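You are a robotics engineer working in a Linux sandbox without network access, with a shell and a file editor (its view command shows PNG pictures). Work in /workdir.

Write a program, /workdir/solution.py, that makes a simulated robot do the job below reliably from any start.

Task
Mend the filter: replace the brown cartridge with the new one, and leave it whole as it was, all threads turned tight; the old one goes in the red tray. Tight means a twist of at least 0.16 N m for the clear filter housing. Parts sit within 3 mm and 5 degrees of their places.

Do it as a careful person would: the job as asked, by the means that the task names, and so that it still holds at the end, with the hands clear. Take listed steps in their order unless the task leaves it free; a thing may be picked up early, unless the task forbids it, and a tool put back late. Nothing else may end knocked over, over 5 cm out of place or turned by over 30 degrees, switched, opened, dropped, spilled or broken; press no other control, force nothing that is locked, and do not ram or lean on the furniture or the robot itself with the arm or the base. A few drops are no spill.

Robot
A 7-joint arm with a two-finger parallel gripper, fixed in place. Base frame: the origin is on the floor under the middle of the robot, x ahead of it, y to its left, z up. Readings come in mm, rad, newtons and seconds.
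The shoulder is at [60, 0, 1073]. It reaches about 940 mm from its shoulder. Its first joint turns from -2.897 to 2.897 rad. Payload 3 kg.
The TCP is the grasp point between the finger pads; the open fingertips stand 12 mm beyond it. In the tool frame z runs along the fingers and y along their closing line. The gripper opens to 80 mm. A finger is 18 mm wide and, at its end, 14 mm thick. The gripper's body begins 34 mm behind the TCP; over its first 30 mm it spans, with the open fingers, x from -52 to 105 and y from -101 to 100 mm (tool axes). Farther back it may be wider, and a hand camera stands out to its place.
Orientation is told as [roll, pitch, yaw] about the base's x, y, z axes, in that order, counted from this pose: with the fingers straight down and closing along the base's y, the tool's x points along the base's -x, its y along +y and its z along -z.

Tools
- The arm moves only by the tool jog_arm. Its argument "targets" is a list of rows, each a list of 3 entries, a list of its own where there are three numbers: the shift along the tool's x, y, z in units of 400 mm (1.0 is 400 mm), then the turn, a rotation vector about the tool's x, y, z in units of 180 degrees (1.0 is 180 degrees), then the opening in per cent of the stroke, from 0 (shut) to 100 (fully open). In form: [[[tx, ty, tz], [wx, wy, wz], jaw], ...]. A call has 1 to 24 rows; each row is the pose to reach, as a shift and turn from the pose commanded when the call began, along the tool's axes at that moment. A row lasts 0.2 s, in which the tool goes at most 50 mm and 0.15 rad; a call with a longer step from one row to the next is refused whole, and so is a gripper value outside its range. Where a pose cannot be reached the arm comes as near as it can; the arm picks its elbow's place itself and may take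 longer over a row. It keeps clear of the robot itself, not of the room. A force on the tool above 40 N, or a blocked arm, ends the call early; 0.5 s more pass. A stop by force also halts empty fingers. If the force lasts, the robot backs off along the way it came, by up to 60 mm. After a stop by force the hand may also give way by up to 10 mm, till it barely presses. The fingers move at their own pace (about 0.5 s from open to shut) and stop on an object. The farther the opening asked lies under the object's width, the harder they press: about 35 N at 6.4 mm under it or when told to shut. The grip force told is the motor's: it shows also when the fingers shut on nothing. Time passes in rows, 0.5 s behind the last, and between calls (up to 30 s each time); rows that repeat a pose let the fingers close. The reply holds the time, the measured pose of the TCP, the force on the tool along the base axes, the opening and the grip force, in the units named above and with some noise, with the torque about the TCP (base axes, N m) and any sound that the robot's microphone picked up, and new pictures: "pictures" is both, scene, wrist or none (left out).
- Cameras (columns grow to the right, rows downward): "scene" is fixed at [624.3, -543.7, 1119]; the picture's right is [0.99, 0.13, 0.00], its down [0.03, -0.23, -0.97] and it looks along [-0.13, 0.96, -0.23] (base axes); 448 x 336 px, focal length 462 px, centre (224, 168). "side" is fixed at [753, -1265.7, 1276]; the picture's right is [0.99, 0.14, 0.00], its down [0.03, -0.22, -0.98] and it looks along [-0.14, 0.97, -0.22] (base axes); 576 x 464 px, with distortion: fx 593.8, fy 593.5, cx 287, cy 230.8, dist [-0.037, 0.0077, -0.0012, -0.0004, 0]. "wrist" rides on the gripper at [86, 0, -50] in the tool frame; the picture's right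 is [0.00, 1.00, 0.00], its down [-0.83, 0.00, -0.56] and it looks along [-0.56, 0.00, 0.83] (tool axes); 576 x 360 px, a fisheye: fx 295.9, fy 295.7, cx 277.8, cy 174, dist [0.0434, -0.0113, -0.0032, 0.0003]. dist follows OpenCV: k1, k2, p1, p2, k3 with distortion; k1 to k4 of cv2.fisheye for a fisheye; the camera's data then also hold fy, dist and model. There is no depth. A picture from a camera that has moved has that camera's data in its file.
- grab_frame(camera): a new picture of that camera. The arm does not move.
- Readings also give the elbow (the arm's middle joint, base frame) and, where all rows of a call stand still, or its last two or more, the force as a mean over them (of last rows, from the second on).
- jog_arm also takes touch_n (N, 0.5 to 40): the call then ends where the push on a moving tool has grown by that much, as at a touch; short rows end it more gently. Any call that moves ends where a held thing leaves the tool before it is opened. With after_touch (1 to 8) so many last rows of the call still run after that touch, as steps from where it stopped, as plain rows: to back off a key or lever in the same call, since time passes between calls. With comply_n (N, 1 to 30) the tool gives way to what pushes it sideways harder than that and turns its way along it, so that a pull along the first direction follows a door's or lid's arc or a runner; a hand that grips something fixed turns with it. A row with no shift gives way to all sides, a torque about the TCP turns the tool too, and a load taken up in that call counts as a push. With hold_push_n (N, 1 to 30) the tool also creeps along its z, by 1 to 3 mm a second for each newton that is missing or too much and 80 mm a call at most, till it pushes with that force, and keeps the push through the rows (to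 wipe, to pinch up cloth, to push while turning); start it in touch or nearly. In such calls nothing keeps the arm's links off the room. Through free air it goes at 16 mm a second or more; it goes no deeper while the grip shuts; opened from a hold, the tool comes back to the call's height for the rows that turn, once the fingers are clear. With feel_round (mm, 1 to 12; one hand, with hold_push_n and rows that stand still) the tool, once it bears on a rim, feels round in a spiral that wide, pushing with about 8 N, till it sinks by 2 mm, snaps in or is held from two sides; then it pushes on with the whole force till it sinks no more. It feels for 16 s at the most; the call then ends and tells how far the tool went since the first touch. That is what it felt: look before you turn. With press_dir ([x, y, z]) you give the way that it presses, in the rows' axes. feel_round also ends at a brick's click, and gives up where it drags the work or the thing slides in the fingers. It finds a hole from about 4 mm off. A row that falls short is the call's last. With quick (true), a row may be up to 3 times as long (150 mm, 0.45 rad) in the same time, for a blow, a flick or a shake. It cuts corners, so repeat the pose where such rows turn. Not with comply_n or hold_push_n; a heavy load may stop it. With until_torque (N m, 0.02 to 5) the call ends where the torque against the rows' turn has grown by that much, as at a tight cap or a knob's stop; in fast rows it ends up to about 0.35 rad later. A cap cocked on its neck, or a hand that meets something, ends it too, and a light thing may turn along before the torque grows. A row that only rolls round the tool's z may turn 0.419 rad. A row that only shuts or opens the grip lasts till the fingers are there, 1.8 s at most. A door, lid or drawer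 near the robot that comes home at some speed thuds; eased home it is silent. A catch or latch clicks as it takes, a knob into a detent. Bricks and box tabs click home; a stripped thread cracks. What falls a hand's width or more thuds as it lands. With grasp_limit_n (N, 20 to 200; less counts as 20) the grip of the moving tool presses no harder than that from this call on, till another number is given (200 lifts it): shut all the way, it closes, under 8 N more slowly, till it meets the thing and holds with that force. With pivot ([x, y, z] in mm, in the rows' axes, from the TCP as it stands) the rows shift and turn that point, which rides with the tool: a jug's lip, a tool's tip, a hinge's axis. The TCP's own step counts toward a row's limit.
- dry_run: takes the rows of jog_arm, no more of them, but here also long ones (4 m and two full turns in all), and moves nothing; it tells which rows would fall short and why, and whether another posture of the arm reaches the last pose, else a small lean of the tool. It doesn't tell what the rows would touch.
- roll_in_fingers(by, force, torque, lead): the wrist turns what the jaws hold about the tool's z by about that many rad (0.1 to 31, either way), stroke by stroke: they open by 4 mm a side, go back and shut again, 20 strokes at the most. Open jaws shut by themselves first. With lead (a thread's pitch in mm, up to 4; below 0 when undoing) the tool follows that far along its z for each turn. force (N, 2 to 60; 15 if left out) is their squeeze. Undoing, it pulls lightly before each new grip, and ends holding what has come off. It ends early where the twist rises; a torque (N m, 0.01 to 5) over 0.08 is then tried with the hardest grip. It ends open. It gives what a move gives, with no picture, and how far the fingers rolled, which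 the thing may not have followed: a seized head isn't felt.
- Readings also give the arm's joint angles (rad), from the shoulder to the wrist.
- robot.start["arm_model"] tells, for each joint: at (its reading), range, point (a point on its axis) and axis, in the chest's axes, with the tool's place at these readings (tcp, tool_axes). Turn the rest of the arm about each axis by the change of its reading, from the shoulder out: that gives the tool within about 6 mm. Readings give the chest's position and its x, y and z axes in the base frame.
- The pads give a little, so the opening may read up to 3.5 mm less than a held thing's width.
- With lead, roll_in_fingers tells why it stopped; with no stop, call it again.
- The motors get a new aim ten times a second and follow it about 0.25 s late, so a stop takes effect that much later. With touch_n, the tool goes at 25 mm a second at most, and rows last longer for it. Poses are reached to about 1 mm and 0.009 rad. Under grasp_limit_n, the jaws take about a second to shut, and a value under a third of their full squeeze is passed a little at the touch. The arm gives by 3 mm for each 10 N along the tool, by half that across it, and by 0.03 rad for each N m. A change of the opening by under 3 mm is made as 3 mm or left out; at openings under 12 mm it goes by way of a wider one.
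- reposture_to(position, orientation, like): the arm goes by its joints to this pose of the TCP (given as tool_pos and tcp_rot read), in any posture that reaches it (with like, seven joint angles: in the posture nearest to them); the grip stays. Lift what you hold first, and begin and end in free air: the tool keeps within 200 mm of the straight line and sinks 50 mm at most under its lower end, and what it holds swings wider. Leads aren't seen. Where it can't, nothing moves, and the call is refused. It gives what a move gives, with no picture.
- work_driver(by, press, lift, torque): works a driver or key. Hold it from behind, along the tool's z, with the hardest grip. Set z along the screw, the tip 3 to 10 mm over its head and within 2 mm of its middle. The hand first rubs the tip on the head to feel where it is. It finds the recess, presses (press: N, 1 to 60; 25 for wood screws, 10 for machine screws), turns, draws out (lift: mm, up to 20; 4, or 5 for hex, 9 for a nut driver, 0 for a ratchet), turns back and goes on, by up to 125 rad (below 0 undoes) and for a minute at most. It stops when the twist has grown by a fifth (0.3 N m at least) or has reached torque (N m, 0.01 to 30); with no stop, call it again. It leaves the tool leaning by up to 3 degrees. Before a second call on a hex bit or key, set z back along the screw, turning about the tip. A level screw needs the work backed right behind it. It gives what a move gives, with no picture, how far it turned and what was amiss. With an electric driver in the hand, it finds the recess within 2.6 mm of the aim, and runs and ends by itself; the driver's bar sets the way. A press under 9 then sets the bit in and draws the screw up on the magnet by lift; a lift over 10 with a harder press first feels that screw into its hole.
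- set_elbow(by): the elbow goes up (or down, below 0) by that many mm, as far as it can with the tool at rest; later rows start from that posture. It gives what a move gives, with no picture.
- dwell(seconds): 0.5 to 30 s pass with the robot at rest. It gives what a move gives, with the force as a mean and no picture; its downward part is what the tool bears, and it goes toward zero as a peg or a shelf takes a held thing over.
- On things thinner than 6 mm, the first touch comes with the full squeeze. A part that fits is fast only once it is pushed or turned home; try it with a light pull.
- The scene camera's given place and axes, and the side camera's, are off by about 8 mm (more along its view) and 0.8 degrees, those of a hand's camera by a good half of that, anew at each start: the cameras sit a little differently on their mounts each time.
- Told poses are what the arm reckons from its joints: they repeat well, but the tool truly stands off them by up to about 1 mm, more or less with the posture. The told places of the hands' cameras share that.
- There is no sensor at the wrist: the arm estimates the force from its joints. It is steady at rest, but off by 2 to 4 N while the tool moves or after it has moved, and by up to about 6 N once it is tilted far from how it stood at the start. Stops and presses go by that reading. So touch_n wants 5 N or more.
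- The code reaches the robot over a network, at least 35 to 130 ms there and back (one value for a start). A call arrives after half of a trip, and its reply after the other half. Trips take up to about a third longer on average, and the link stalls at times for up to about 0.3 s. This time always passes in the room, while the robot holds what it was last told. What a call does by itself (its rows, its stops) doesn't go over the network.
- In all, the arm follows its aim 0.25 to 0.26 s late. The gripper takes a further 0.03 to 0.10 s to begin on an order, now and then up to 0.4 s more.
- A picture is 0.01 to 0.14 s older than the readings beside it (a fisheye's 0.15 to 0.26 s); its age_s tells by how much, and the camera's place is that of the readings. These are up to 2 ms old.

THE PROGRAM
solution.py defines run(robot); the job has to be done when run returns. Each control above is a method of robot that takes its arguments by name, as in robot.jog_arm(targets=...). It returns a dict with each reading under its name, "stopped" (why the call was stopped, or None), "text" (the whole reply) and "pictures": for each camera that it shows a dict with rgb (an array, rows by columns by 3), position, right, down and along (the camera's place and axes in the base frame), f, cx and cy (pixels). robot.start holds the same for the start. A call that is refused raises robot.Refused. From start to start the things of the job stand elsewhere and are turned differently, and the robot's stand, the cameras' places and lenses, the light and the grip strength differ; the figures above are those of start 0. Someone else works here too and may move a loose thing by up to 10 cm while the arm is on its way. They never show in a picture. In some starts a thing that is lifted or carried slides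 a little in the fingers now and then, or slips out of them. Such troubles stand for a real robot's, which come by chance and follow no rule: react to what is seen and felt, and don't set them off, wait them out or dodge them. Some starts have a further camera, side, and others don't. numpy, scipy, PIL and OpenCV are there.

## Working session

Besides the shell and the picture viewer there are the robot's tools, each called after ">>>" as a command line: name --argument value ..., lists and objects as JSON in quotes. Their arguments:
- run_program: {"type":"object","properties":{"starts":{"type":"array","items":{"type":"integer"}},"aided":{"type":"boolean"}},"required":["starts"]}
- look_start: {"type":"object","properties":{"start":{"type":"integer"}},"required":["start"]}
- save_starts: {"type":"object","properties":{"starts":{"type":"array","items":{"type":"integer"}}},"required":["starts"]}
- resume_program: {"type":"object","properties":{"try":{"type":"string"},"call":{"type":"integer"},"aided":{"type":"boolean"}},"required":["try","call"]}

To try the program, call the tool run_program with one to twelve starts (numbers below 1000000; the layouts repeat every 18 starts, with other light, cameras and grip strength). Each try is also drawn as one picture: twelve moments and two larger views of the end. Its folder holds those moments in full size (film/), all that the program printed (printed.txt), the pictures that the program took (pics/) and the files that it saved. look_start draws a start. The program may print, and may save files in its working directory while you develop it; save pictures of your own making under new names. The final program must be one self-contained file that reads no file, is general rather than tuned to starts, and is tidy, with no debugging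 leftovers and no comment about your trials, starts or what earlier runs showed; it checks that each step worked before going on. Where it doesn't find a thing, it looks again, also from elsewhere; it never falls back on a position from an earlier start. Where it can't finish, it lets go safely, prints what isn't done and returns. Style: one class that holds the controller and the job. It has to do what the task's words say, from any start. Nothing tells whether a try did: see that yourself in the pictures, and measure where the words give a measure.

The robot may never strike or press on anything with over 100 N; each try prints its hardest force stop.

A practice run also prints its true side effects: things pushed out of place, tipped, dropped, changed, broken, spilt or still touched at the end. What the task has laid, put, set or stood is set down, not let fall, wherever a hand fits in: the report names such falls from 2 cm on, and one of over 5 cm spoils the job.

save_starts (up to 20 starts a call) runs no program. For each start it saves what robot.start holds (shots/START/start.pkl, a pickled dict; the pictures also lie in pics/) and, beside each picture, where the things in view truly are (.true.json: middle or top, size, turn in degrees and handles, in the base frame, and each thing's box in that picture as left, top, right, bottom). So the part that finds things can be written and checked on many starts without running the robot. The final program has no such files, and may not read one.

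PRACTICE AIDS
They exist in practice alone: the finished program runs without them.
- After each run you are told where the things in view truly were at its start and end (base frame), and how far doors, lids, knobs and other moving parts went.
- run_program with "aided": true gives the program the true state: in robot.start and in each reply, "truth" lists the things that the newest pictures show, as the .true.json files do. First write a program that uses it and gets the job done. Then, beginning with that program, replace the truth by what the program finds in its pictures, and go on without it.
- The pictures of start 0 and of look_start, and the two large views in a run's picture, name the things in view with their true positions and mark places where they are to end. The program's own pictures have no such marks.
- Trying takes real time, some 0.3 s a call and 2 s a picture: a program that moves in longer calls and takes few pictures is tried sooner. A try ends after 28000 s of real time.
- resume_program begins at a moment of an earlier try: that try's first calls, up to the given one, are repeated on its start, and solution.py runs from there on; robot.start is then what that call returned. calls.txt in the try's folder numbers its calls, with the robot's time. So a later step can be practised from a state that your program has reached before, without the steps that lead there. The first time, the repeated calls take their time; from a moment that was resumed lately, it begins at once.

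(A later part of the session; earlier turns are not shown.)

View /workdir/dev/c.png

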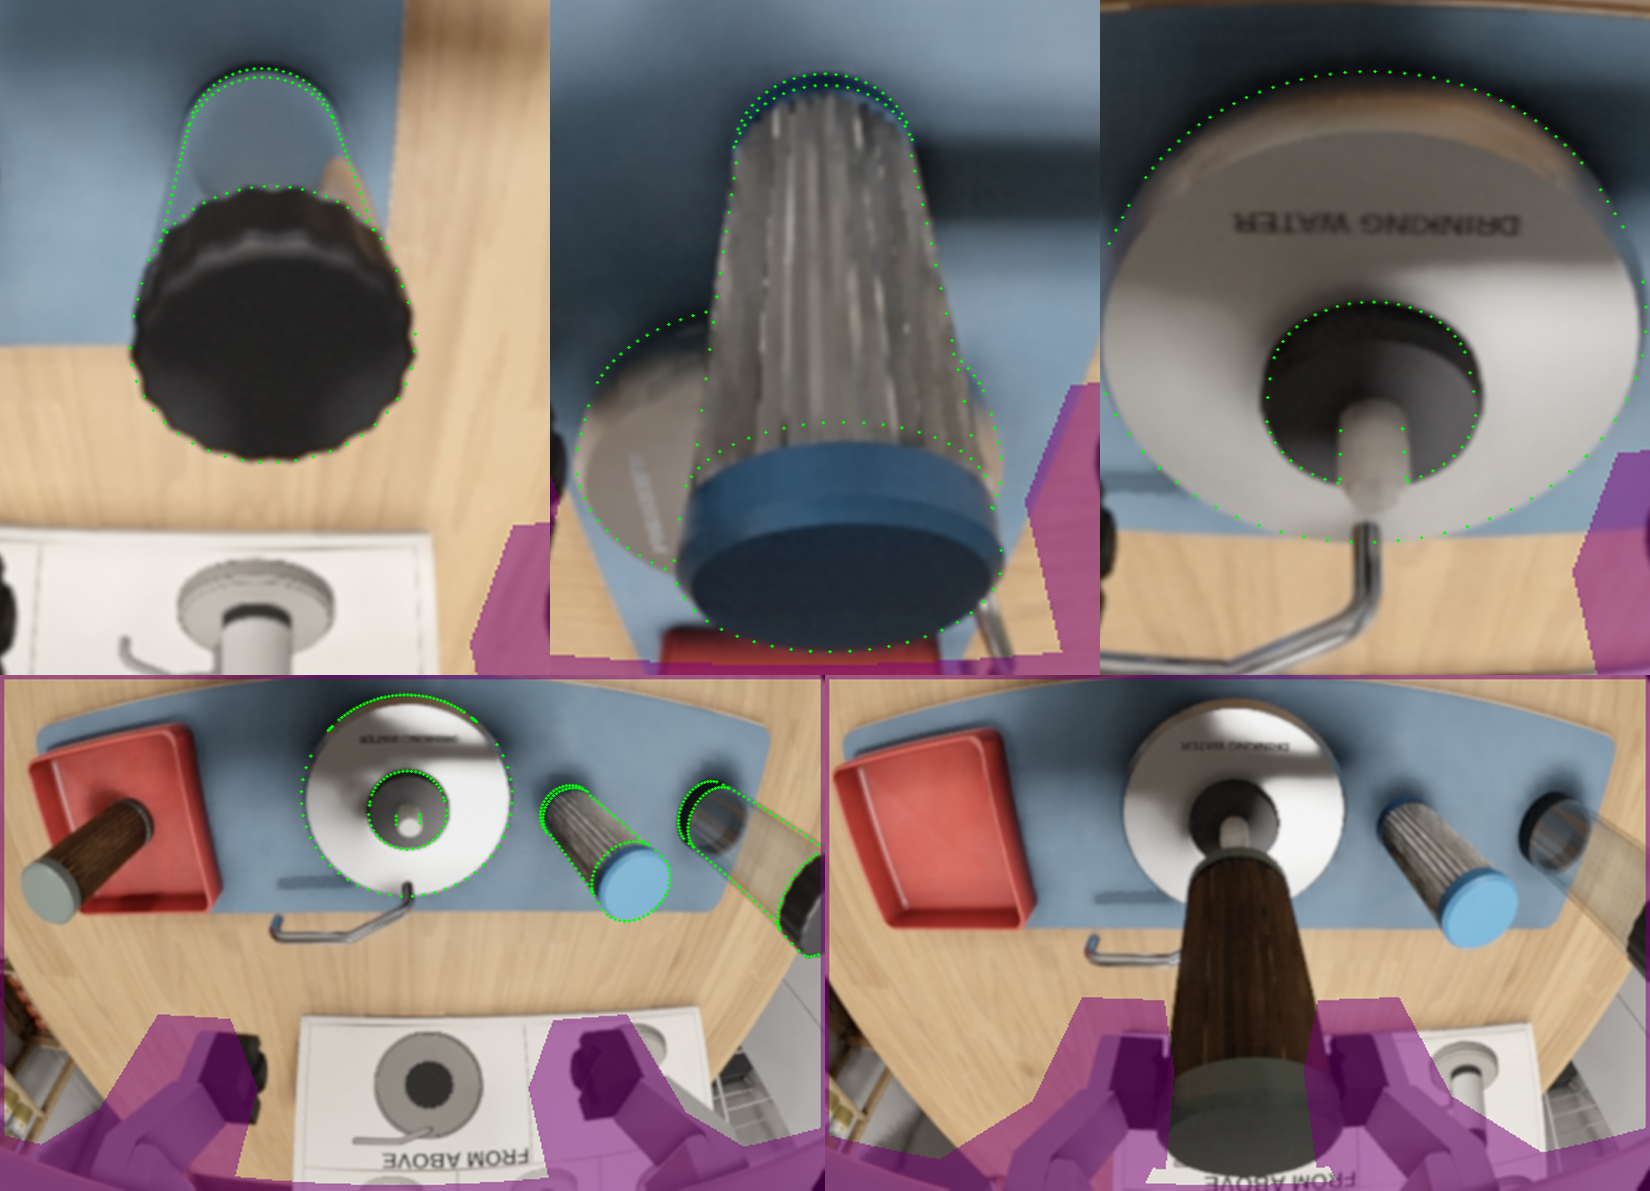

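```bash
cd /workdir && ls && ls dev src runs | head -120 && cat src/a_head.py && cat src/b_vision.py
```

```text
dev
pics
runs
shots
solution.py
src
start0
dev:
base.py
c.png
cam.py
e1.py
e10.py
e11.py
e12.py
e13.py
e2.py
e3.py
e4.py
e5.py
e6.py
e7.py
e8.py
e9.py
lib.py
m.png
m_scene0.png
m_scene1.png
m_wrist0.png
m_wrist1.png
mont.py
stats.py
t1.py

runs:
003_start6
004_start0
005_start0
006_start0
007_start0
008_start0
009_start0
010_start0
011_start0
012_start0
013_start13
014_start13
015_start13
016_start13
017_start1
017_start10
017_start13
017_start14
017_start2
017_start3
017_start4
017_start5
017_start6
017_start7
017_start8
017_start9

src:
a_head.py
b_vision.py
"""Replaces the cartridge of a tap filter.

Lengths are in mm, angles in rad, places in the base frame. Things are found by matching the outlines of their
known shapes to the pictures. A round thing has a `base` (the middle of its open end) and an `axis` (towards its
closed end); a flat one has its middle as `base` and the direction of its long side as `axis`.
"""
from collections import namedtuple
from types import SimpleNamespace

import cv2
import numpy as np
from scipy.optimize import least_squares
from scipy.spatial.transform import Rotation

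UP = np.array([0.0, 0.0, 1.0])

# A piece of a round thing. Each end is None (no edge to see), JOINT (meets the next piece) or a free rim's bevel.
Piece = namedtuple("Piece", "colour radius low high ends")
# A rectangle with walls of `height` under it, leaning by `lean` about its long side.
Plate = namedtuple("Plate", "colour length width height lean")
JOINT = "joint"


def cartridge(caps, pleats):
    return (Piece(caps, 20.0, 0.0, 6.0, (0.5, JOINT)),
            Piece(pleats, 19.0, 6.0, 91.0, (None, None)),
            Piece(caps, 20.0, 91.0, 103.0, (JOINT, 3.0)))


SHAPES = {
    "new cartridge": cartridge("blue", "pale"),
    "brown cartridge": cartridge("olive", "brown"),
    "housing": (Piece("black", 27.0, 0.0, 14.0, (0.5, JOINT)),
                Piece("clear", 27.0, 14.0, 119.0, (None, None)),
                Piece("black", 29.0, 119.0, 139.0, (JOINT, 2.0))),
    "foot": (Piece("grey", 65.0, 0.0, 22.0, (1.0, 5.0)),
             Piece("black", 22.5, 22.0, 34.0, (0.0, 0.5)),
             Piece("grey", 6.5, 34.0, 54.0, (None, None))),
    "mat": Plate("blue", 560.0, 170.0, 0.0, 0.0),
    "tray": Plate("red", 130.0, 130.0, 30.0, 0.0),
    "leaflet": Plate("white", 420.0, 328.0, 0.0, 0.94),
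}


# ---------------------------------------------------------------- geometry

def unit(v):
    return v / (np.linalg.norm(v, axis=-1, keepdims=True) + 1e-9)


def dot(a, b):
    return np.einsum("...i,...i->...", a, b)


def ramp(x, low, high):
    return np.clip((x - low) / (high - low), 0.0, 1.0)


def flat(heading):
    """The level unit vector(s) of a heading."""
    return np.stack([np.cos(heading), np.sin(heading), np.zeros_like(heading)], -1)


def heading_of(v):
    return float(np.arctan2(v[1], v[0]))


def thing(name, base, axis=UP, score=0.0):
    return SimpleNamespace(name=name, shape=SHAPES[name], base=np.array(base, float), axis=np.array(axis, float),
                           score=score)


def moved(item, freedom, amounts):
    """Bases and axes of a thing after it went by `amounts` along the rows of `freedom` (shift, change of axis).

    A round thing swings about its middle."""
    change = amounts @ freedom
    axis = unit(item.axis + change[..., 3:])
    half = 0.0 if isinstance(item.shape, Plate) else item.shape[-1].high / 2
    return item.base + change[..., :3] + half * (item.axis - axis), axis


def freedom_of(item, across, height, turn=0.0, lean=0.0):
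    """The ways in which a thing on the table may be off, one row for each, scaled by how much."""
    side = unit(np.cross(UP, item.axis)) if abs(item.axis[2]) < 0.99 else np.array([0.0, 1.0, 0.0])
    rows = [[across, 0, 0, 0, 0, 0], [0, across, 0, 0, 0, 0], [0, 0, height, 0, 0, 0],
            [0, 0, 0, *(turn * side)], [0, 0, 0, *(lean * np.cross(item.axis, side))]]
    return np.array([row for row in rows if any(row)], float)


# ---------------------------------------------------------------- pictures

def mounted(view, mount):
    """Place and axes of a view's camera, corrected by the six numbers of its mount."""
    return view.told_eye + view.told_axes @ mount[:3], view.told_axes @ Rotation.from_rotvec(mount[3:]).as_matrix()


def project(view, points, camera=None):
    eye, axes = camera or (view.eye, view.axes)
    local = (points - eye) @ axes
    radius = np.hypot(local[..., 0], local[..., 1]) + 1e-9
    angle = np.minimum(np.arctan2(radius, local[..., 2]), 1.4)
    if view.fisheye:
        k, square = view.dist, angle * angle
        spread = angle * (1 + square * (k[0] + square * (k[1] + square * (k[2] + square * k[3]))))
    else:
        slope = np.tan(angle)
        square = np.minimum(slope * slope, 1.0)
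        spread = slope * (1 + square * (view.dist[0] + square * view.dist[1]))
    return local[..., :2] * (spread / radius)[..., None] * view.focal + view.centre


def sample(image, pixels):
    """Interpolated values of a picture at any array of pixels; 0 outside of it."""
    count = pixels.size // 2
    grid = np.zeros((count // 1000 + 1, 1000, 2), np.float32)
    grid.reshape(-1, 2)[:count] = pixels.reshape(-1, 2)
    values = cv2.remap(image, grid, None, cv2.INTER_LINEAR)
    return values.reshape(-1, *image.shape[2:])[:count].reshape(pixels.shape[:-1] + image.shape[2:])


def tones_of(rgb):
    """Lightness, red against blue, and green against both; all as logarithms."""
    red, green, blue = np.moveaxis(np.log(rgb + 8.0), -1, 0)
    return np.stack([(red + green + blue) / 3, red - blue, green - (red + blue) / 2], -1).astype(np.float32)


def colour_maps(tones, cast):
    """For each colour's name, how well every pixel fits it (0 to 1), given the camera's colour cast."""
    warm, green = tones[..., 1] - cast[0], tones[..., 2] - cast[1]
    light = np.exp(tones[..., 0] - np.percentile(tones[::4, ::4, 0], 75))
    red = ramp(-green, 0.08, 0.18) * ramp(warm, 0.2, 0.4)
    grey = ramp(warm, -0.28, -0.14) * ramp(warm, 0.36, 0.18)
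    return {
        "red": red,
        "blue": ramp(warm, -0.08, -0.22),
        "wood": ramp(warm, 0.1, 0.25) * (1 - red) * ramp(light, 0.1, 0.2),
        "grey": grey * ramp(light, 0.15, 0.3),
        "white": ramp(abs(warm), 0.25, 0.12) * ramp(light, 0.4, 0.6),
        "pale": ramp(warm, -0.28, -0.14) * ramp(warm, 0.55, 0.35) * ramp(light, 0.08, 0.2),
        "black": ramp(light, 0.85, 0.5) * ramp(abs(warm), 0.5, 0.3),
        "olive": grey * ramp(light, 1.2, 0.9) * ramp(green, -0.03, 0.02),
        "brown": ramp(warm, 0.05, 0.25) * ramp(light, 1.0, 0.7) * (1 - red),
        "clear": np.ones_like(warm),
    }


def view_of(picture, cast=(0.0, 0.0), mount=None):
    """A picture with its camera and colour maps. `usable` marks the pixels that show the table's side."""
    rgb = cv2.GaussianBlur(np.asarray(picture["rgb"], np.float32), (0, 0), 0.7)
    usable = np.zeros(rgb.shape[:2], np.float32)
    usable[3:-3, 3:-3] = 1
    view = SimpleNamespace(
        rgb=rgb, tones=tones_of(rgb), usable=usable, fisheye=picture.get("model") == "fisheye",
        told_eye=np.array(picture["position"], float),
        told_axes=np.array([picture["right"], picture["down"], picture["along"]], float).T,
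        focal=np.array([picture["f"], picture.get("fy", picture["f"])]),
        centre=np.array([picture["cx"], picture["cy"]]) - 0.5, dist=picture.get("dist", (0, 0)))
    view.colours = colour_maps(view.tones, cast)
    view.eye, view.axes = mounted(view, np.zeros(6) if mount is None else mount)
    return view


def mask_hand(view, position, rotation, opening):
    """Takes the fingers and the gripper's body out of a wrist view."""
    for side in (-1, 1):
        half = opening / 2
        for levels in (((15, half - 2, half + 18), (-14, half - 2, half + 21)),
                       ((-14, half + 1, half + 21), (-45, half + 12, half + 50))):
            corners = np.array([[x, side * y, z] for z, *ys in levels for y in ys for x in (-14, 14)])
            hull = cv2.convexHull(project(view, position + corners @ rotation.T).astype(np.int32))
            cv2.fillConvexPoly(view.usable, hull, 0)
    rows, columns = np.indices(view.usable.shape)
    view.usable[rows > view.centre[1] + 182 - 40 * ((columns - view.centre[0]) / view.focal[0]) ** 2] = 0


# ---------------------------------------------------------------- outlines

def plate_outline(plate, base, axis, eye, count):
    along = axis[:, None]
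    across = np.cos(plate.lean) * np.cross(UP, along) + np.sin(plate.lean) * UP
    steps = np.linspace(-0.42, 0.42, 2 * count)[:, None]
    points, normals = [], []
    for out, reach, run, span in ((along, plate.length, across, plate.width), (across, plate.width, along, plate.length)):
        for sign in (-1, 1):
            edge = base[:, None] + sign * reach / 2 * out + steps * span * run
            wall_in_view = dot(eye - edge, sign * out) > 0
            points.append(edge - plate.height * wall_in_view[..., None] * UP)
            normals.append(np.broadcast_to(sign * out, edge.shape))
    points = np.concatenate(points, 1)
    return [(plate.colour, points, np.concatenate(normals, 1), np.full(points.shape[:2], plate.width / 2))]


def round_outline(pieces, base, axis, eye, count):
    base, axis = base[:, None], axis[:, None]
    eye_height = dot(eye - base, axis)[..., None]
    towards = eye - base - eye_height * axis
    distance = np.linalg.norm(towards, axis=-1, keepdims=True) + 1e-6
    towards = towards / distance
    aside = np.cross(axis, towards)
    parts = []
    for piece in pieces:
        tangent = np.arccos(np.minimum(piece.radius / distance, 1.0))
        length = piece.high - piece.low
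        slant = distance / np.hypot(distance, eye_height - piece.low - length / 2)
        points, normals, depths = [], [], []
        rungs = max(1, round(count * length / 60))
        heights = np.tile(piece.low + length * (np.arange(rungs) + 0.5) / rungs, 2)[:, None]
        radial = np.cos(tangent) * towards + np.repeat([-1, 1], rungs)[:, None] * np.sin(tangent) * aside
        points.append(base + heights * axis + piece.radius * radial)
        normals.append(radial)
        depths.append(np.broadcast_to(piece.radius * (slant[..., 0] > 0.15), radial.shape[:2]))
        face_in_view = [eye_height < piece.low, eye_height > piece.high]
        faces = sum(seen for seen, end in zip(face_in_view, piece.ends) if end not in (None, JOINT))
        depth = (length * slant / 2 + faces * piece.radius * np.sqrt(1 - slant ** 2))[..., 0]
        steps = np.linspace(-0.88, 0.88, round(count * (1.5 + piece.radius / 30)))[:, None]
        for sign, height, end, seen in zip((-1, 1), (piece.low, piece.high), piece.ends, face_in_view):
            if end is None:
                continue
            bevel = 0.0 if end == JOINT else end
            angle = np.where(seen & (end != JOINT), np.pi + steps * (np.pi - tangent), steps * tangent)
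            radial = np.cos(angle) * towards + np.sin(angle) * aside
            rim = base + (height - sign * bevel) * axis + (piece.radius - bevel) * radial
            normal = unit(np.cross(np.cross(axis, radial), rim - eye))
            outwards = sign * axis + (radial if end != JOINT else 0.0)
            normal *= np.sign(dot(normal, outwards))[..., None]
            points.append(rim + bevel * normal)
            normals.append(normal)
            depths.append(np.broadcast_to(depth, rim.shape[:2]))
        parts.append((piece.colour, *(np.concatenate(values, 1) for values in (points, normals, depths))))
    return parts


def outline(shape, base, axis, eye, count):
    """For many poses of a shape, piece by piece: its colour, points on its outline as seen from `eye`, the outward
    normals there, and how far inwards one stays on the piece (0 where the thing hides itself)."""
    if isinstance(shape, Plate):
        return plate_outline(shape, base, axis, eye, count)
    parts = round_outline(shape, base, axis, eye, count)
    for piece, (_, points, _, depth) in zip(shape, parts):
        others = [other for other in shape if other is not piece]
        depth[hidden(points, eye, others, base[:, None], axis[:, None])] = 0
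    return parts


def hidden(points, eye, pieces, base, axis):
    """Which points lie behind one of these opaque pieces."""
    height, rise = dot(points - base, axis), dot(eye - points, axis)
    rise = np.where(abs(rise) < 1e-6, 1e-6, rise)
    start, run = points - base - height[..., None] * axis, eye - points - rise[..., None] * axis
    a, b, c = dot(run, run) + 1e-9, dot(start, run), dot(start, start)
    behind = np.zeros(height.shape, bool)
    for piece in pieces:
        if piece.colour != "clear":
            first, last = (piece.low + 0.3 - height) / rise, (piece.high - 0.3 - height) / rise
            first, last = np.maximum(np.minimum(first, last), 0), np.minimum(np.maximum(first, last), 1)
            nearest = np.minimum(np.maximum(-b / a, first), last)
            behind |= (first < last) & (c + nearest * (2 * b + nearest * a) < (piece.radius - 0.3) ** 2)
    return behind


def in_sight(view, points, blockers):
    seen = sample(view.usable, project(view, points)) > 0.99
    for blocker in blockers:
        seen &= ~hidden(points, view.eye, blocker.shape, blocker.base, blocker.axis)
    return seen


def likeness(shape, base, axis, views, gap, blockers=(), count=3):
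    """For many poses, how well (0 to 1) the views show the shape: each piece is to have its colour just inside its
    outline, and another one `gap` outside."""
    support, weight = 0.0, 0.0
    for view in views:
        supports, weights = [], []
        for colour, points, normals, depth in outline(shape, base, axis, view.eye, count):
            inner = project(view, points - np.minimum(gap, depth)[..., None] * normals)
            outer = project(view, points + gap * normals)
            counts = np.minimum(depth / gap, 1) * in_sight(view, points, blockers) * (sample(view.usable, outer) > 0.99)
            counts *= 0.3 if colour == "clear" else 1.0
            contrast = np.linalg.norm((sample(view.tones, inner) - sample(view.tones, outer)) * (0.6, 1, 2), axis=-1)
            supports.append((counts * sample(view.colours[colour], inner) * ramp(contrast, 0.04, 0.25)).sum(1))
            weights.append(counts.sum(1))
        support, weight = support + np.array(supports), weight + np.array(weights)
    shares = np.sqrt(weight)
    agreement = np.exp((shares * np.log(0.03 + 0.97 * support / (weight + 1e-6))).sum(0) / (shares.sum(0) + 1e-6))
    total = weight.sum(0)
    return agreement * total / (total + 1.5 * count)


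def climb(item, freedom, views, gaps, blockers=(), tries=200):
    """The likest pose near a thing's own, by a search that narrows along with `gaps`."""
    chance = np.random.default_rng(0)
    best, reach = np.zeros(len(freedom)), 1.0
    for gap in gaps:
        amounts = best + reach * chance.normal(size=(tries, len(freedom))) * chance.uniform(0.2, 1.2, (tries, 1))
        amounts[0] = best
        scores = likeness(item.shape, *moved(item, freedom, amounts), views, gap, blockers)
        scores *= np.exp(-0.004 * (amounts ** 2).sum(1))
        best, reach = amounts[np.argmax(scores)], reach * 0.62
    return thing(item.name, *moved(item, freedom, best), scores.max())


def edges_near(item, view, reach, blockers):
    """Points of a thing's outline, their normals in the picture, the edges found within `reach` pixels of them,
    and how far each is to be trusted."""
    offsets = np.arange(-reach - 2, reach + 2.1, 0.5)
    found = []
    for colour, points, normals, depth in outline(item.shape, item.base[None], item.axis[None], view.eye, 12):
        keep = (depth[0] > 0.8) & in_sight(view, points[0], blockers)
        if colour == "clear" or not keep.any():
            continue
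        points = points[0][keep]
        pixels = project(view, points)
        normals = unit(project(view, points + 0.2 * normals[0][keep]) - pixels)
        lines = pixels[:, None] + offsets[:, None] * normals[:, None]
        profile, fits = sample(view.rgb, lines), sample(view.colours[colour], lines)
        slope = np.linalg.norm(profile[:, 3:-1] - profile[:, 1:-3], axis=-1) / (profile.mean((1, 2))[:, None] + 30)
        peaks = (slope[:, 1:-1] >= slope[:, :-2]) & (slope[:, 1:-1] > slope[:, 2:])
        merit = np.sqrt(slope[:, 1:-1]) * (0.2 + fits[:, :-6]) * np.exp(-(offsets[3:-3] / reach) ** 2) * peaks
        rows, best = np.arange(len(points)), merit.argmax(1)
        before, peak, after = (slope[rows, best + k] for k in range(3))
        shift = offsets[3:-3][best] + 0.25 * np.clip((after - before) / (2 * peak - before - after + 1e-9), -1, 1)
        trust = ramp(peak, 0.04, 0.3) * (merit[rows, best] > 0) * (sample(view.usable, lines).min(1) > 0.99)
        found.append((points, normals, pixels + shift[:, None] * normals, trust))
    return [np.concatenate(values) for values in zip(*found)]


def fit(items, freedoms, views, blockers=(), mount=None, reaches=(4, 3, 2)):
    """Fits things to the edges in the views, by least squares. With `mount`, the wrist camera's mount is fitted
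    along with them. Returns the things and the mount."""
    bounds = np.cumsum([0] + [len(freedom) for freedom in freedoms])
    mount_play = np.array([4.0, 4.0, 4.0, 0.008, 0.008, 0.008])

    def placed(x):
        return [thing(item.name, *moved(item, freedom, x[a:b]), item.score)
                for item, freedom, a, b in zip(items, freedoms, bounds, bounds[1:])]

    def cameras(x):
        return [(view.eye, view.axes) if mount is None else mounted(view, x[-6:] * mount_play) for view in views]

    def misfits(x, now, matches):
        new, camera, values = placed(x), cameras(x), [x]
        swings = [Rotation.from_rotvec(np.cross(old.axis, item.axis)).as_matrix() for old, item in zip(now, new)]
        for i, j, points, normals, edges, trust in matches:
            points = new[i].base + (points - now[i].base) @ swings[i].T
            off = dot(project(views[j], points, camera[j]) - edges, normals) / 0.7
            values.append(trust * np.sign(off) * np.sqrt(np.log1p(off ** 2)))
        return np.concatenate(values)

    x = np.concatenate([np.zeros(bounds[-1]), [] if mount is None else mount / mount_play])
    for reach in reaches:
        now, matches = placed(x), []
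        for i, item in enumerate(now):
            others = [other for other in (*now, *blockers) if other is not item and not isinstance(other.shape, Plate)]
            for j, view in enumerate(views):
                edges = edges_near(item, view, reach, others)
                if edges:
                    matches.append((i, j, *edges))
        x = least_squares(misfits, x, args=(now, matches), max_nfev=12).x
        for view, camera in zip(views, cameras(x)):
            view.eye, view.axes = camera
    return placed(x), None if mount is None else x[-6:] * mount_play
```

```bash
cd /workdir && cat dev/base.py && cat dev/lib.py && cat dev/t1.py && cat dev/mont.py && cat dev/e13.py
```

```text
import numpy as np, cv2, pickle, time
from scipy.spatial.transform import Rotation as Rot
DOWN=np.diag([-1.,1.,-1.])
def rz(a): return Rot.from_rotvec([0,0,a]).as_matrix()
def ry(a): return Rot.from_rotvec([0,a,0]).as_matrix()
class B:
    def __init__(s,robot):
        s.robot=robot; s.r=robot.start; s.jaw=100 if s.r['grip_width']>78 else 0; s.log=[]; s.sync()
    def sync(s): s.cp=s.p; s.cR=s.R
    @property
    def p(s): return np.array(s.r['tool_pos'],float)
    @property
    def R(s): return Rot.from_euler('xyz',s.r['tcp_rot']).as_matrix()@DOWN
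    def show(s,tag=''):
        r=s.r
        print(tag,'t',r['clock'],'p',r['tool_pos'],'rot',r['tcp_rot'],'F',r['contact_force'],'T',r['ft_torque'],'w',r['grip_width'],r['grasp_force'],'q7',r['joint angles'][6],'stop',r['stopped'])
    def extra(s):
        for l in s.r['text'].split('\n'):
            if not l.startswith(('clock','tool_pos','tcp_rot','contact_force','ft_torque','grip_width','grasp_force','joint angles','elbow','chest','truth')): print('   |',l[:400])
    def rows(s,rows,**kw):
        t=[[list(map(float,np.array(d)/400)),list(map(float,np.array(w)/np.pi)),float(j)] for d,w,j in rows]
        s.r=s.robot.jog_arm(targets=t,**kw)
        if s.r['stopped'] or set(kw)&{'hold_push_n','comply_n'}: s.sync()
        else:
            d,w,_=rows[-1]; s.cp=s.cp+s.cR@np.array(d,float); s.cR=s.cR@Rot.from_rotvec(w).as_matrix()
        return s.r
    def rel(s,d=(0,0,0),w=(0,0,0),jaw=None,step=40,ast=0.12,hold=0,**kw):
        if jaw is not None: s.jaw=jaw
        d=np.array(d,float); w=np.array(w,float)
        n=max(1,int(np.ceil(max(np.linalg.norm(d)/step,np.linalg.norm(w)/ast))))
        return s.rows([(d*k/n,w*k/n,s.jaw) for k in range(1,n+1)]+[(d,w,s.jaw)]*hold,**kw)
    def go(s,p,R=None,jaw=None,step=40,**kw):
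        if R is None: R=s.cR
        while True:
            d=s.cR.T@(np.array(p)-s.cp); w=Rot.from_matrix(s.cR.T@R).as_rotvec()
            n=max(np.linalg.norm(d)/step,np.linalg.norm(w)/0.12)
            if n<=23: return s.rel(d,w,jaw,step,**kw)
            s.rel(d*22/n,w*22/n,jaw,step)
            if s.r['stopped']: return s.r
    def pic(s,cam='wrist'):
        r=s.robot.grab_frame(camera=cam)
        s.log.append({k:v for k,v in r.items()}); s.log[-1]['arm']={k:s.r[k] for k in('tool_pos','tcp_rot','grip_width')}
        return r
    def save(s): pickle.dump(s.log,open('log.pkl','wb'))
    def truth(s,name):
        for t in s.robot.start['truth']:
            if t['name']==name: return t
    def exact(s,p,R=None,**kw):
        if R is None: R=s.cR
        s.go(p,R,hold=2,**kw)
        s.chk(p)
        s.sync(); s.go(p,R,hold=2)
    def roll(s,**kw):
        s.r=s.robot.roll_in_fingers(**kw); s.sync(); s.show('roll'); s.extra(); print({k:v for k,v in s.r.items() if k not in('text','truth','pictures')})
    def unwind(s,q=-0.5):
        d=q-s.r['joint angles'][6]
        s.rel(w=(0,0,d),ast=0.4,hold=1); s.sync()
    def chk(s,p):
        if s.r['stopped'] or np.linalg.norm(s.p-np.array(p))>6:
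            s.show('FAIL'); s.extra(); s.save(); raise RuntimeError('short')
    def where(s,name,r=None):
        r=r or s.pic()
        for t in r['truth']:
            if name in t['name']: return t
    def lift(s,xy,z,R,up,name):
        for k in range(6):
            s.exact([xy[0],xy[1],z+60],R,jaw=100)
            xy=s.where(name)['centre']
            s.exact([xy[0],xy[1],z],R)
            s.rel(jaw=0,hold=3); s.show('grip')
            s.rel((0,0,-up),step=25,hold=1); s.show('lift')
            if s.r['grip_width']>30 and not s.r['stopped']: return
            s.extra(); s.rel(jaw=100,hold=2)
import pickle,glob,os,sys,time
import numpy as np, cv2
for f in ('a_head','b_vision'): exec(compile(open(f'/workdir/src/{f}.py').read(),f,'exec'))
DOWN=np.diag([-1.,1.,-1.])
np.set_printoptions(precision=2,suppress=True,linewidth=200)
def load(run): return pickle.load(open(f'/workdir/runs/{run}/log.pkl','rb'))
def tr(L,name):
    for l in L[::-1]:
        for t in l.get('truth',[]):
            if name in t['name'] and 'centre' in t: return t
def mkview(l,cast=(0,0),mount=None):
    v=view_of(l['pictures']['wrist'],cast,mount); a=l.get('arm',l)
    mask_hand(v,np.array(a['tool_pos']),Rotation.from_euler('xyz',a['tcp_rot']).as_matrix()@DOWN,a['grip_width']); return v
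def draw(v,items,k=2,box=None,g=0.7,mask=True):
    im=(255*(np.clip(v.rgb,0,255)/255)**g)[:,:,::-1].astype(np.uint8).copy()
    if mask: im[v.usable<0.5]=im[v.usable<0.5]//2+np.array([60,0,60],np.uint8)
    im=cv2.resize(im,None,fx=k,fy=k,interpolation=cv2.INTER_CUBIC)
    for it in items:
        others=[o for o in items if o is not it and not isinstance(o.shape,Plate)]
        for c,P,N,D in outline(it.shape,it.base[None],it.axis[None],v.eye,10):
            ok=(D[0]>0)&in_sight(v,P[0],others)
            for q in project(v,P[0][ok]):
                cv2.circle(im,tuple(int(x) for x in np.round(((q+.5)*k-.5)*8)),8,(0,255,0),-1,cv2.LINE_AA,3)
    if box: im=im[int(box[1]*k):int(box[3]*k),int(box[0]*k):int(box[2]*k)]
    return im
from lib import *
L=load('008_start0'); L2=load('009_start0')
V=[mkview(L[i],(0.1,0)) for i in (1,2,3,7,8,9,10)]+[mkview(L2[i],(0.1,0)) for i in (0,1)]
new=thing('new cartridge',[469,448,738]); foot=thing('foot',[541,364,738]); hs=thing('housing',[378,527,738])
t=time.time()
its,m=fit([new,foot,hs],[freedom_of(i,2,0.5) for i in (new,foot,hs)],[V[0],V[3],V[4],V[5],V[6],V[7],V[8]],mount=np.zeros(6),reaches=(12,10,8,5,3,2))
print(time.time()-t,m[:3],np.degrees(m[3:]),[i.base for i in its])
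ims=[draw(V[0],its,2.5,(180,30,400,300)),draw(V[8],its,2.5,(180,90,400,360)),draw(V[6],its,2.5,(180,60,400,330))]
cv2.imwrite('/workdir/dev/c.png',np.vstack([np.hstack(ims),np.hstack([draw(V[4],its,825/576),draw(mkview(L[4],mount=m),[],825/576)])]))
import sys,glob,cv2,numpy as np
def mont(files,out,cols=3,k=1.0):
    ims=[]
    for f in files:
        im=cv2.imread(f); 
        c=np.zeros((360,576,3),np.uint8)
        s=min(1,576/im.shape[1],360/im.shape[0])
        if s<1: im=cv2.resize(im,None,fx=s,fy=s,interpolation=cv2.INTER_AREA)
        c[:im.shape[0],:im.shape[1]]=im[:360,:576]
        cv2.putText(c,f.split('/')[-1][:-4],(5,20),0,0.6,(0,255,255),2); ims.append(c)
    while len(ims)%cols: ims.append(np.zeros_like(ims[0]))
    m=np.vstack([np.hstack(ims[i:i+cols]) for i in range(0,len(ims),cols)])
    if k!=1: m=cv2.resize(m,None,fx=k,fy=k,interpolation=cv2.INTER_AREA if k<1 else cv2.INTER_CUBIC)
    cv2.imwrite(out,m)
if __name__=='__main__':
    mont(sys.argv[3:],'/workdir/dev/m.png',int(sys.argv[1]),float(sys.argv[2]))
def frame(h,t): return rz(h)@ry(-t)@DOWN
def reach(p,R):
    S=np.array([60,0,1073.]); z=R[:,2]; a=S-p; a=a-z*(a@z)
    return np.linalg.norm(p-207*z+88*a/np.linalg.norm(a)-S)
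def run(robot):
    b=B(robot)
    T=None
    for t in robot.start['truth']:
        if 'hous' in t['name']: T=t
    H=np.array(T['centre'],float); a=np.radians(T['yaw']); u=np.array([np.cos(a),np.sin(a),0]); v=np.array([-u[1],u[0],0]); h0=a+np.pi/2
    H[2]=738
    def look(tg,rng,h,lean):
        for k in range(12):
            f=np.array([np.cos(h),np.sin(h),0]); d=np.sin(lean)*f-np.cos(lean)*np.array([0,0,1.])
            R=frame(h,lean-0.42); p=tg-rng*d-R@[86,0,-50]
            if reach(p,R)<695: break
            az=np.arctan2(tg[1],tg[0]-60); tg=tg-15*np.array([np.cos(az),np.sin(az),0])
        b.go(p,R,hold=1,step=45)
        if np.linalg.norm(b.p-p)>6: print('short',k,p,b.r['stopped']); b.sync()
        return b.pic()
    for du,dh in ((100,0.35),(-60,0),(-200,-0.35)):
        r=look(H+u*du*0.5-v*30,480,h0+dh*1.5,0.35)
    for dh in (-1.5,0,1.5):
        r=look(H+[0,0,110],230,h0+dh,0.42)
    C=[t for t in robot.start['truth']+r['truth'] if 'new' in t['name']][-1]
    C=np.array(C['centre'],float)
    r=look(C,300,np.arctan2(C[1],C[0]-60),0.45)
    b.log.insert(0,robot.start)
    b.save()
```

View /workdir/start0/pics/000_scene.png

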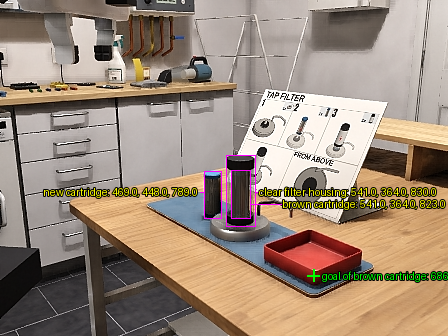

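```bash
cd /workdir && ls runs/017_start1 runs/017_start1/pics shots/1 shots/1/pics && cat shots/1/pics/*scene*.true.json | head -c 3000; echo; python3 dev/mont.py 3 1.0 runs/017_start{1,6,9}/pics/00{1,2,3}_wrist.png
```

```text
runs/017_start1:
calls.txt
film
film.png
log.pkl
pics
printed.txt
solution.py

runs/017_start1/pics:
000_scene.json
000_scene.png
000_side.json
000_side.png
000_wrist.json
000_wrist.png
002_wrist.json
002_wrist.png
004_wrist.json
004_wrist.png
007_wrist.json
007_wrist.png
009_wrist.json
009_wrist.png
012_wrist.json
012_wrist.png
014_wrist.json
014_wrist.png
017_wrist.json
017_wrist.png

shots/1:
pics
start.pkl

shots/1/pics:
000_scene.json
000_scene.png
000_scene.true.json
000_side.json
000_side.png
000_side.true.json
000_wrist.json
000_wrist.png
000_wrist.true.json
{"time_s": 0.0, "things": [{"name": "new cartridge", "centre": [586.0, 578.0, 789.0], "size": [40.0, 40.0, 103.0], "yaw": -11.0, "tilt": 0, "foot_top_z": [738.0, 841.0], "box": [227, 132, 246, 178]}, {"name": "clear filter housing", "centre": [682.0, 435.0, 830.0], "size": [59.0, 59.0, 139.0], "yaw": -45.0, "tilt": 0, "foot_top_z": [760.0, 899.0], "box": [249, 156, 283, 227]}, {"name": "brown cartridge", "centre": [682.0, 435.0, 823.0], "size": [40.0, 40.0, 103.0], "yaw": -45.0, "tilt": 0, "foot_top_z": [772.0, 875.0], "box": [254, 180, 276, 219]}, {"name": "red tray", "top": [827.0, 297.0, 742.0], "size": [120.0, 120.0], "yaw": -45.0}, {"name": "filter foot", "centre": [695.0, 429.0, 771.0], "size": [155.0, 139.0, 66.0], "yaw": -45.0, "tilt": 0, "foot_top_z": [738.0, 804.0], "box": [232, 196, 319, 247]}, {"name": "blue filter mat", "centre": [686.0, 438.0, 734.0], "size": [560.0, 170.0, 8.0], "yaw": -45.0, "tilt": 0, "foot_top_z": [730.0, 738.0], "box": [175, 142, 387, 336]}]}[ WARN:0@0.008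] global loadsave.cpp:275 findDecoder imread_('runs/017_start1/pics/001_wrist.png'): can't open/read file: check file path/integrity
Traceback (most recent call last):
  File "/workdir/dev/mont.py", line 16, in <module>
    mont(sys.argv[3:],'/workdir/dev/m.png',int(sys.argv[1]),float(sys.argv[2]))
    ~~~~^^^^^^^^^^^^^^^^^^^^^^^^^^^^^^^^^^^^^^^^^^^^^^^^^^^^^^^^^^^^^^^^^^^^^^^
  File "/workdir/dev/mont.py", line 7, in mont
    s=min(1,576/im.shape[1],360/im.shape[0])
                ^^^^^^^^
AttributeError: 'NoneType' object has no attribute 'shape'
```

```bash
cd /workdir && python3 dev/mont.py 3 1.0 runs/017_start{1,6,9}/pics/00{2,4,7}_wrist.png && cp dev/m.png dev/m1.png && python3 dev/mont.py 3 1.0 runs/017_start{8,14}/pics/0{02,04,07}_wrist.png runs/017_start8/pics/0{09,12,14}_wrist.png; ls runs/017_start8/pics runs/017_start14/pics
```

```text
runs/017_start14/pics:
000_scene.json
000_scene.png
000_side.json
000_side.png
000_wrist.json
000_wrist.png
002_wrist.json
002_wrist.png
004_wrist.json
004_wrist.png
007_wrist.json
007_wrist.png
009_wrist.json
009_wrist.png
012_wrist.json
012_wrist.png
014_wrist.json
014_wrist.png
017_wrist.json
017_wrist.png

runs/017_start8/pics:
000_scene.json
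000_scene.png
000_side.json
000_side.png
000_wrist.json
000_wrist.png
002_wrist.json
002_wrist.png
004_wrist.json
004_wrist.png
007_wrist.json
007_wrist.png
009_wrist.json
009_wrist.png
012_wrist.json
012_wrist.png
014_wrist.json
014_wrist.png
017_wrist.json
017_wrist.png
```

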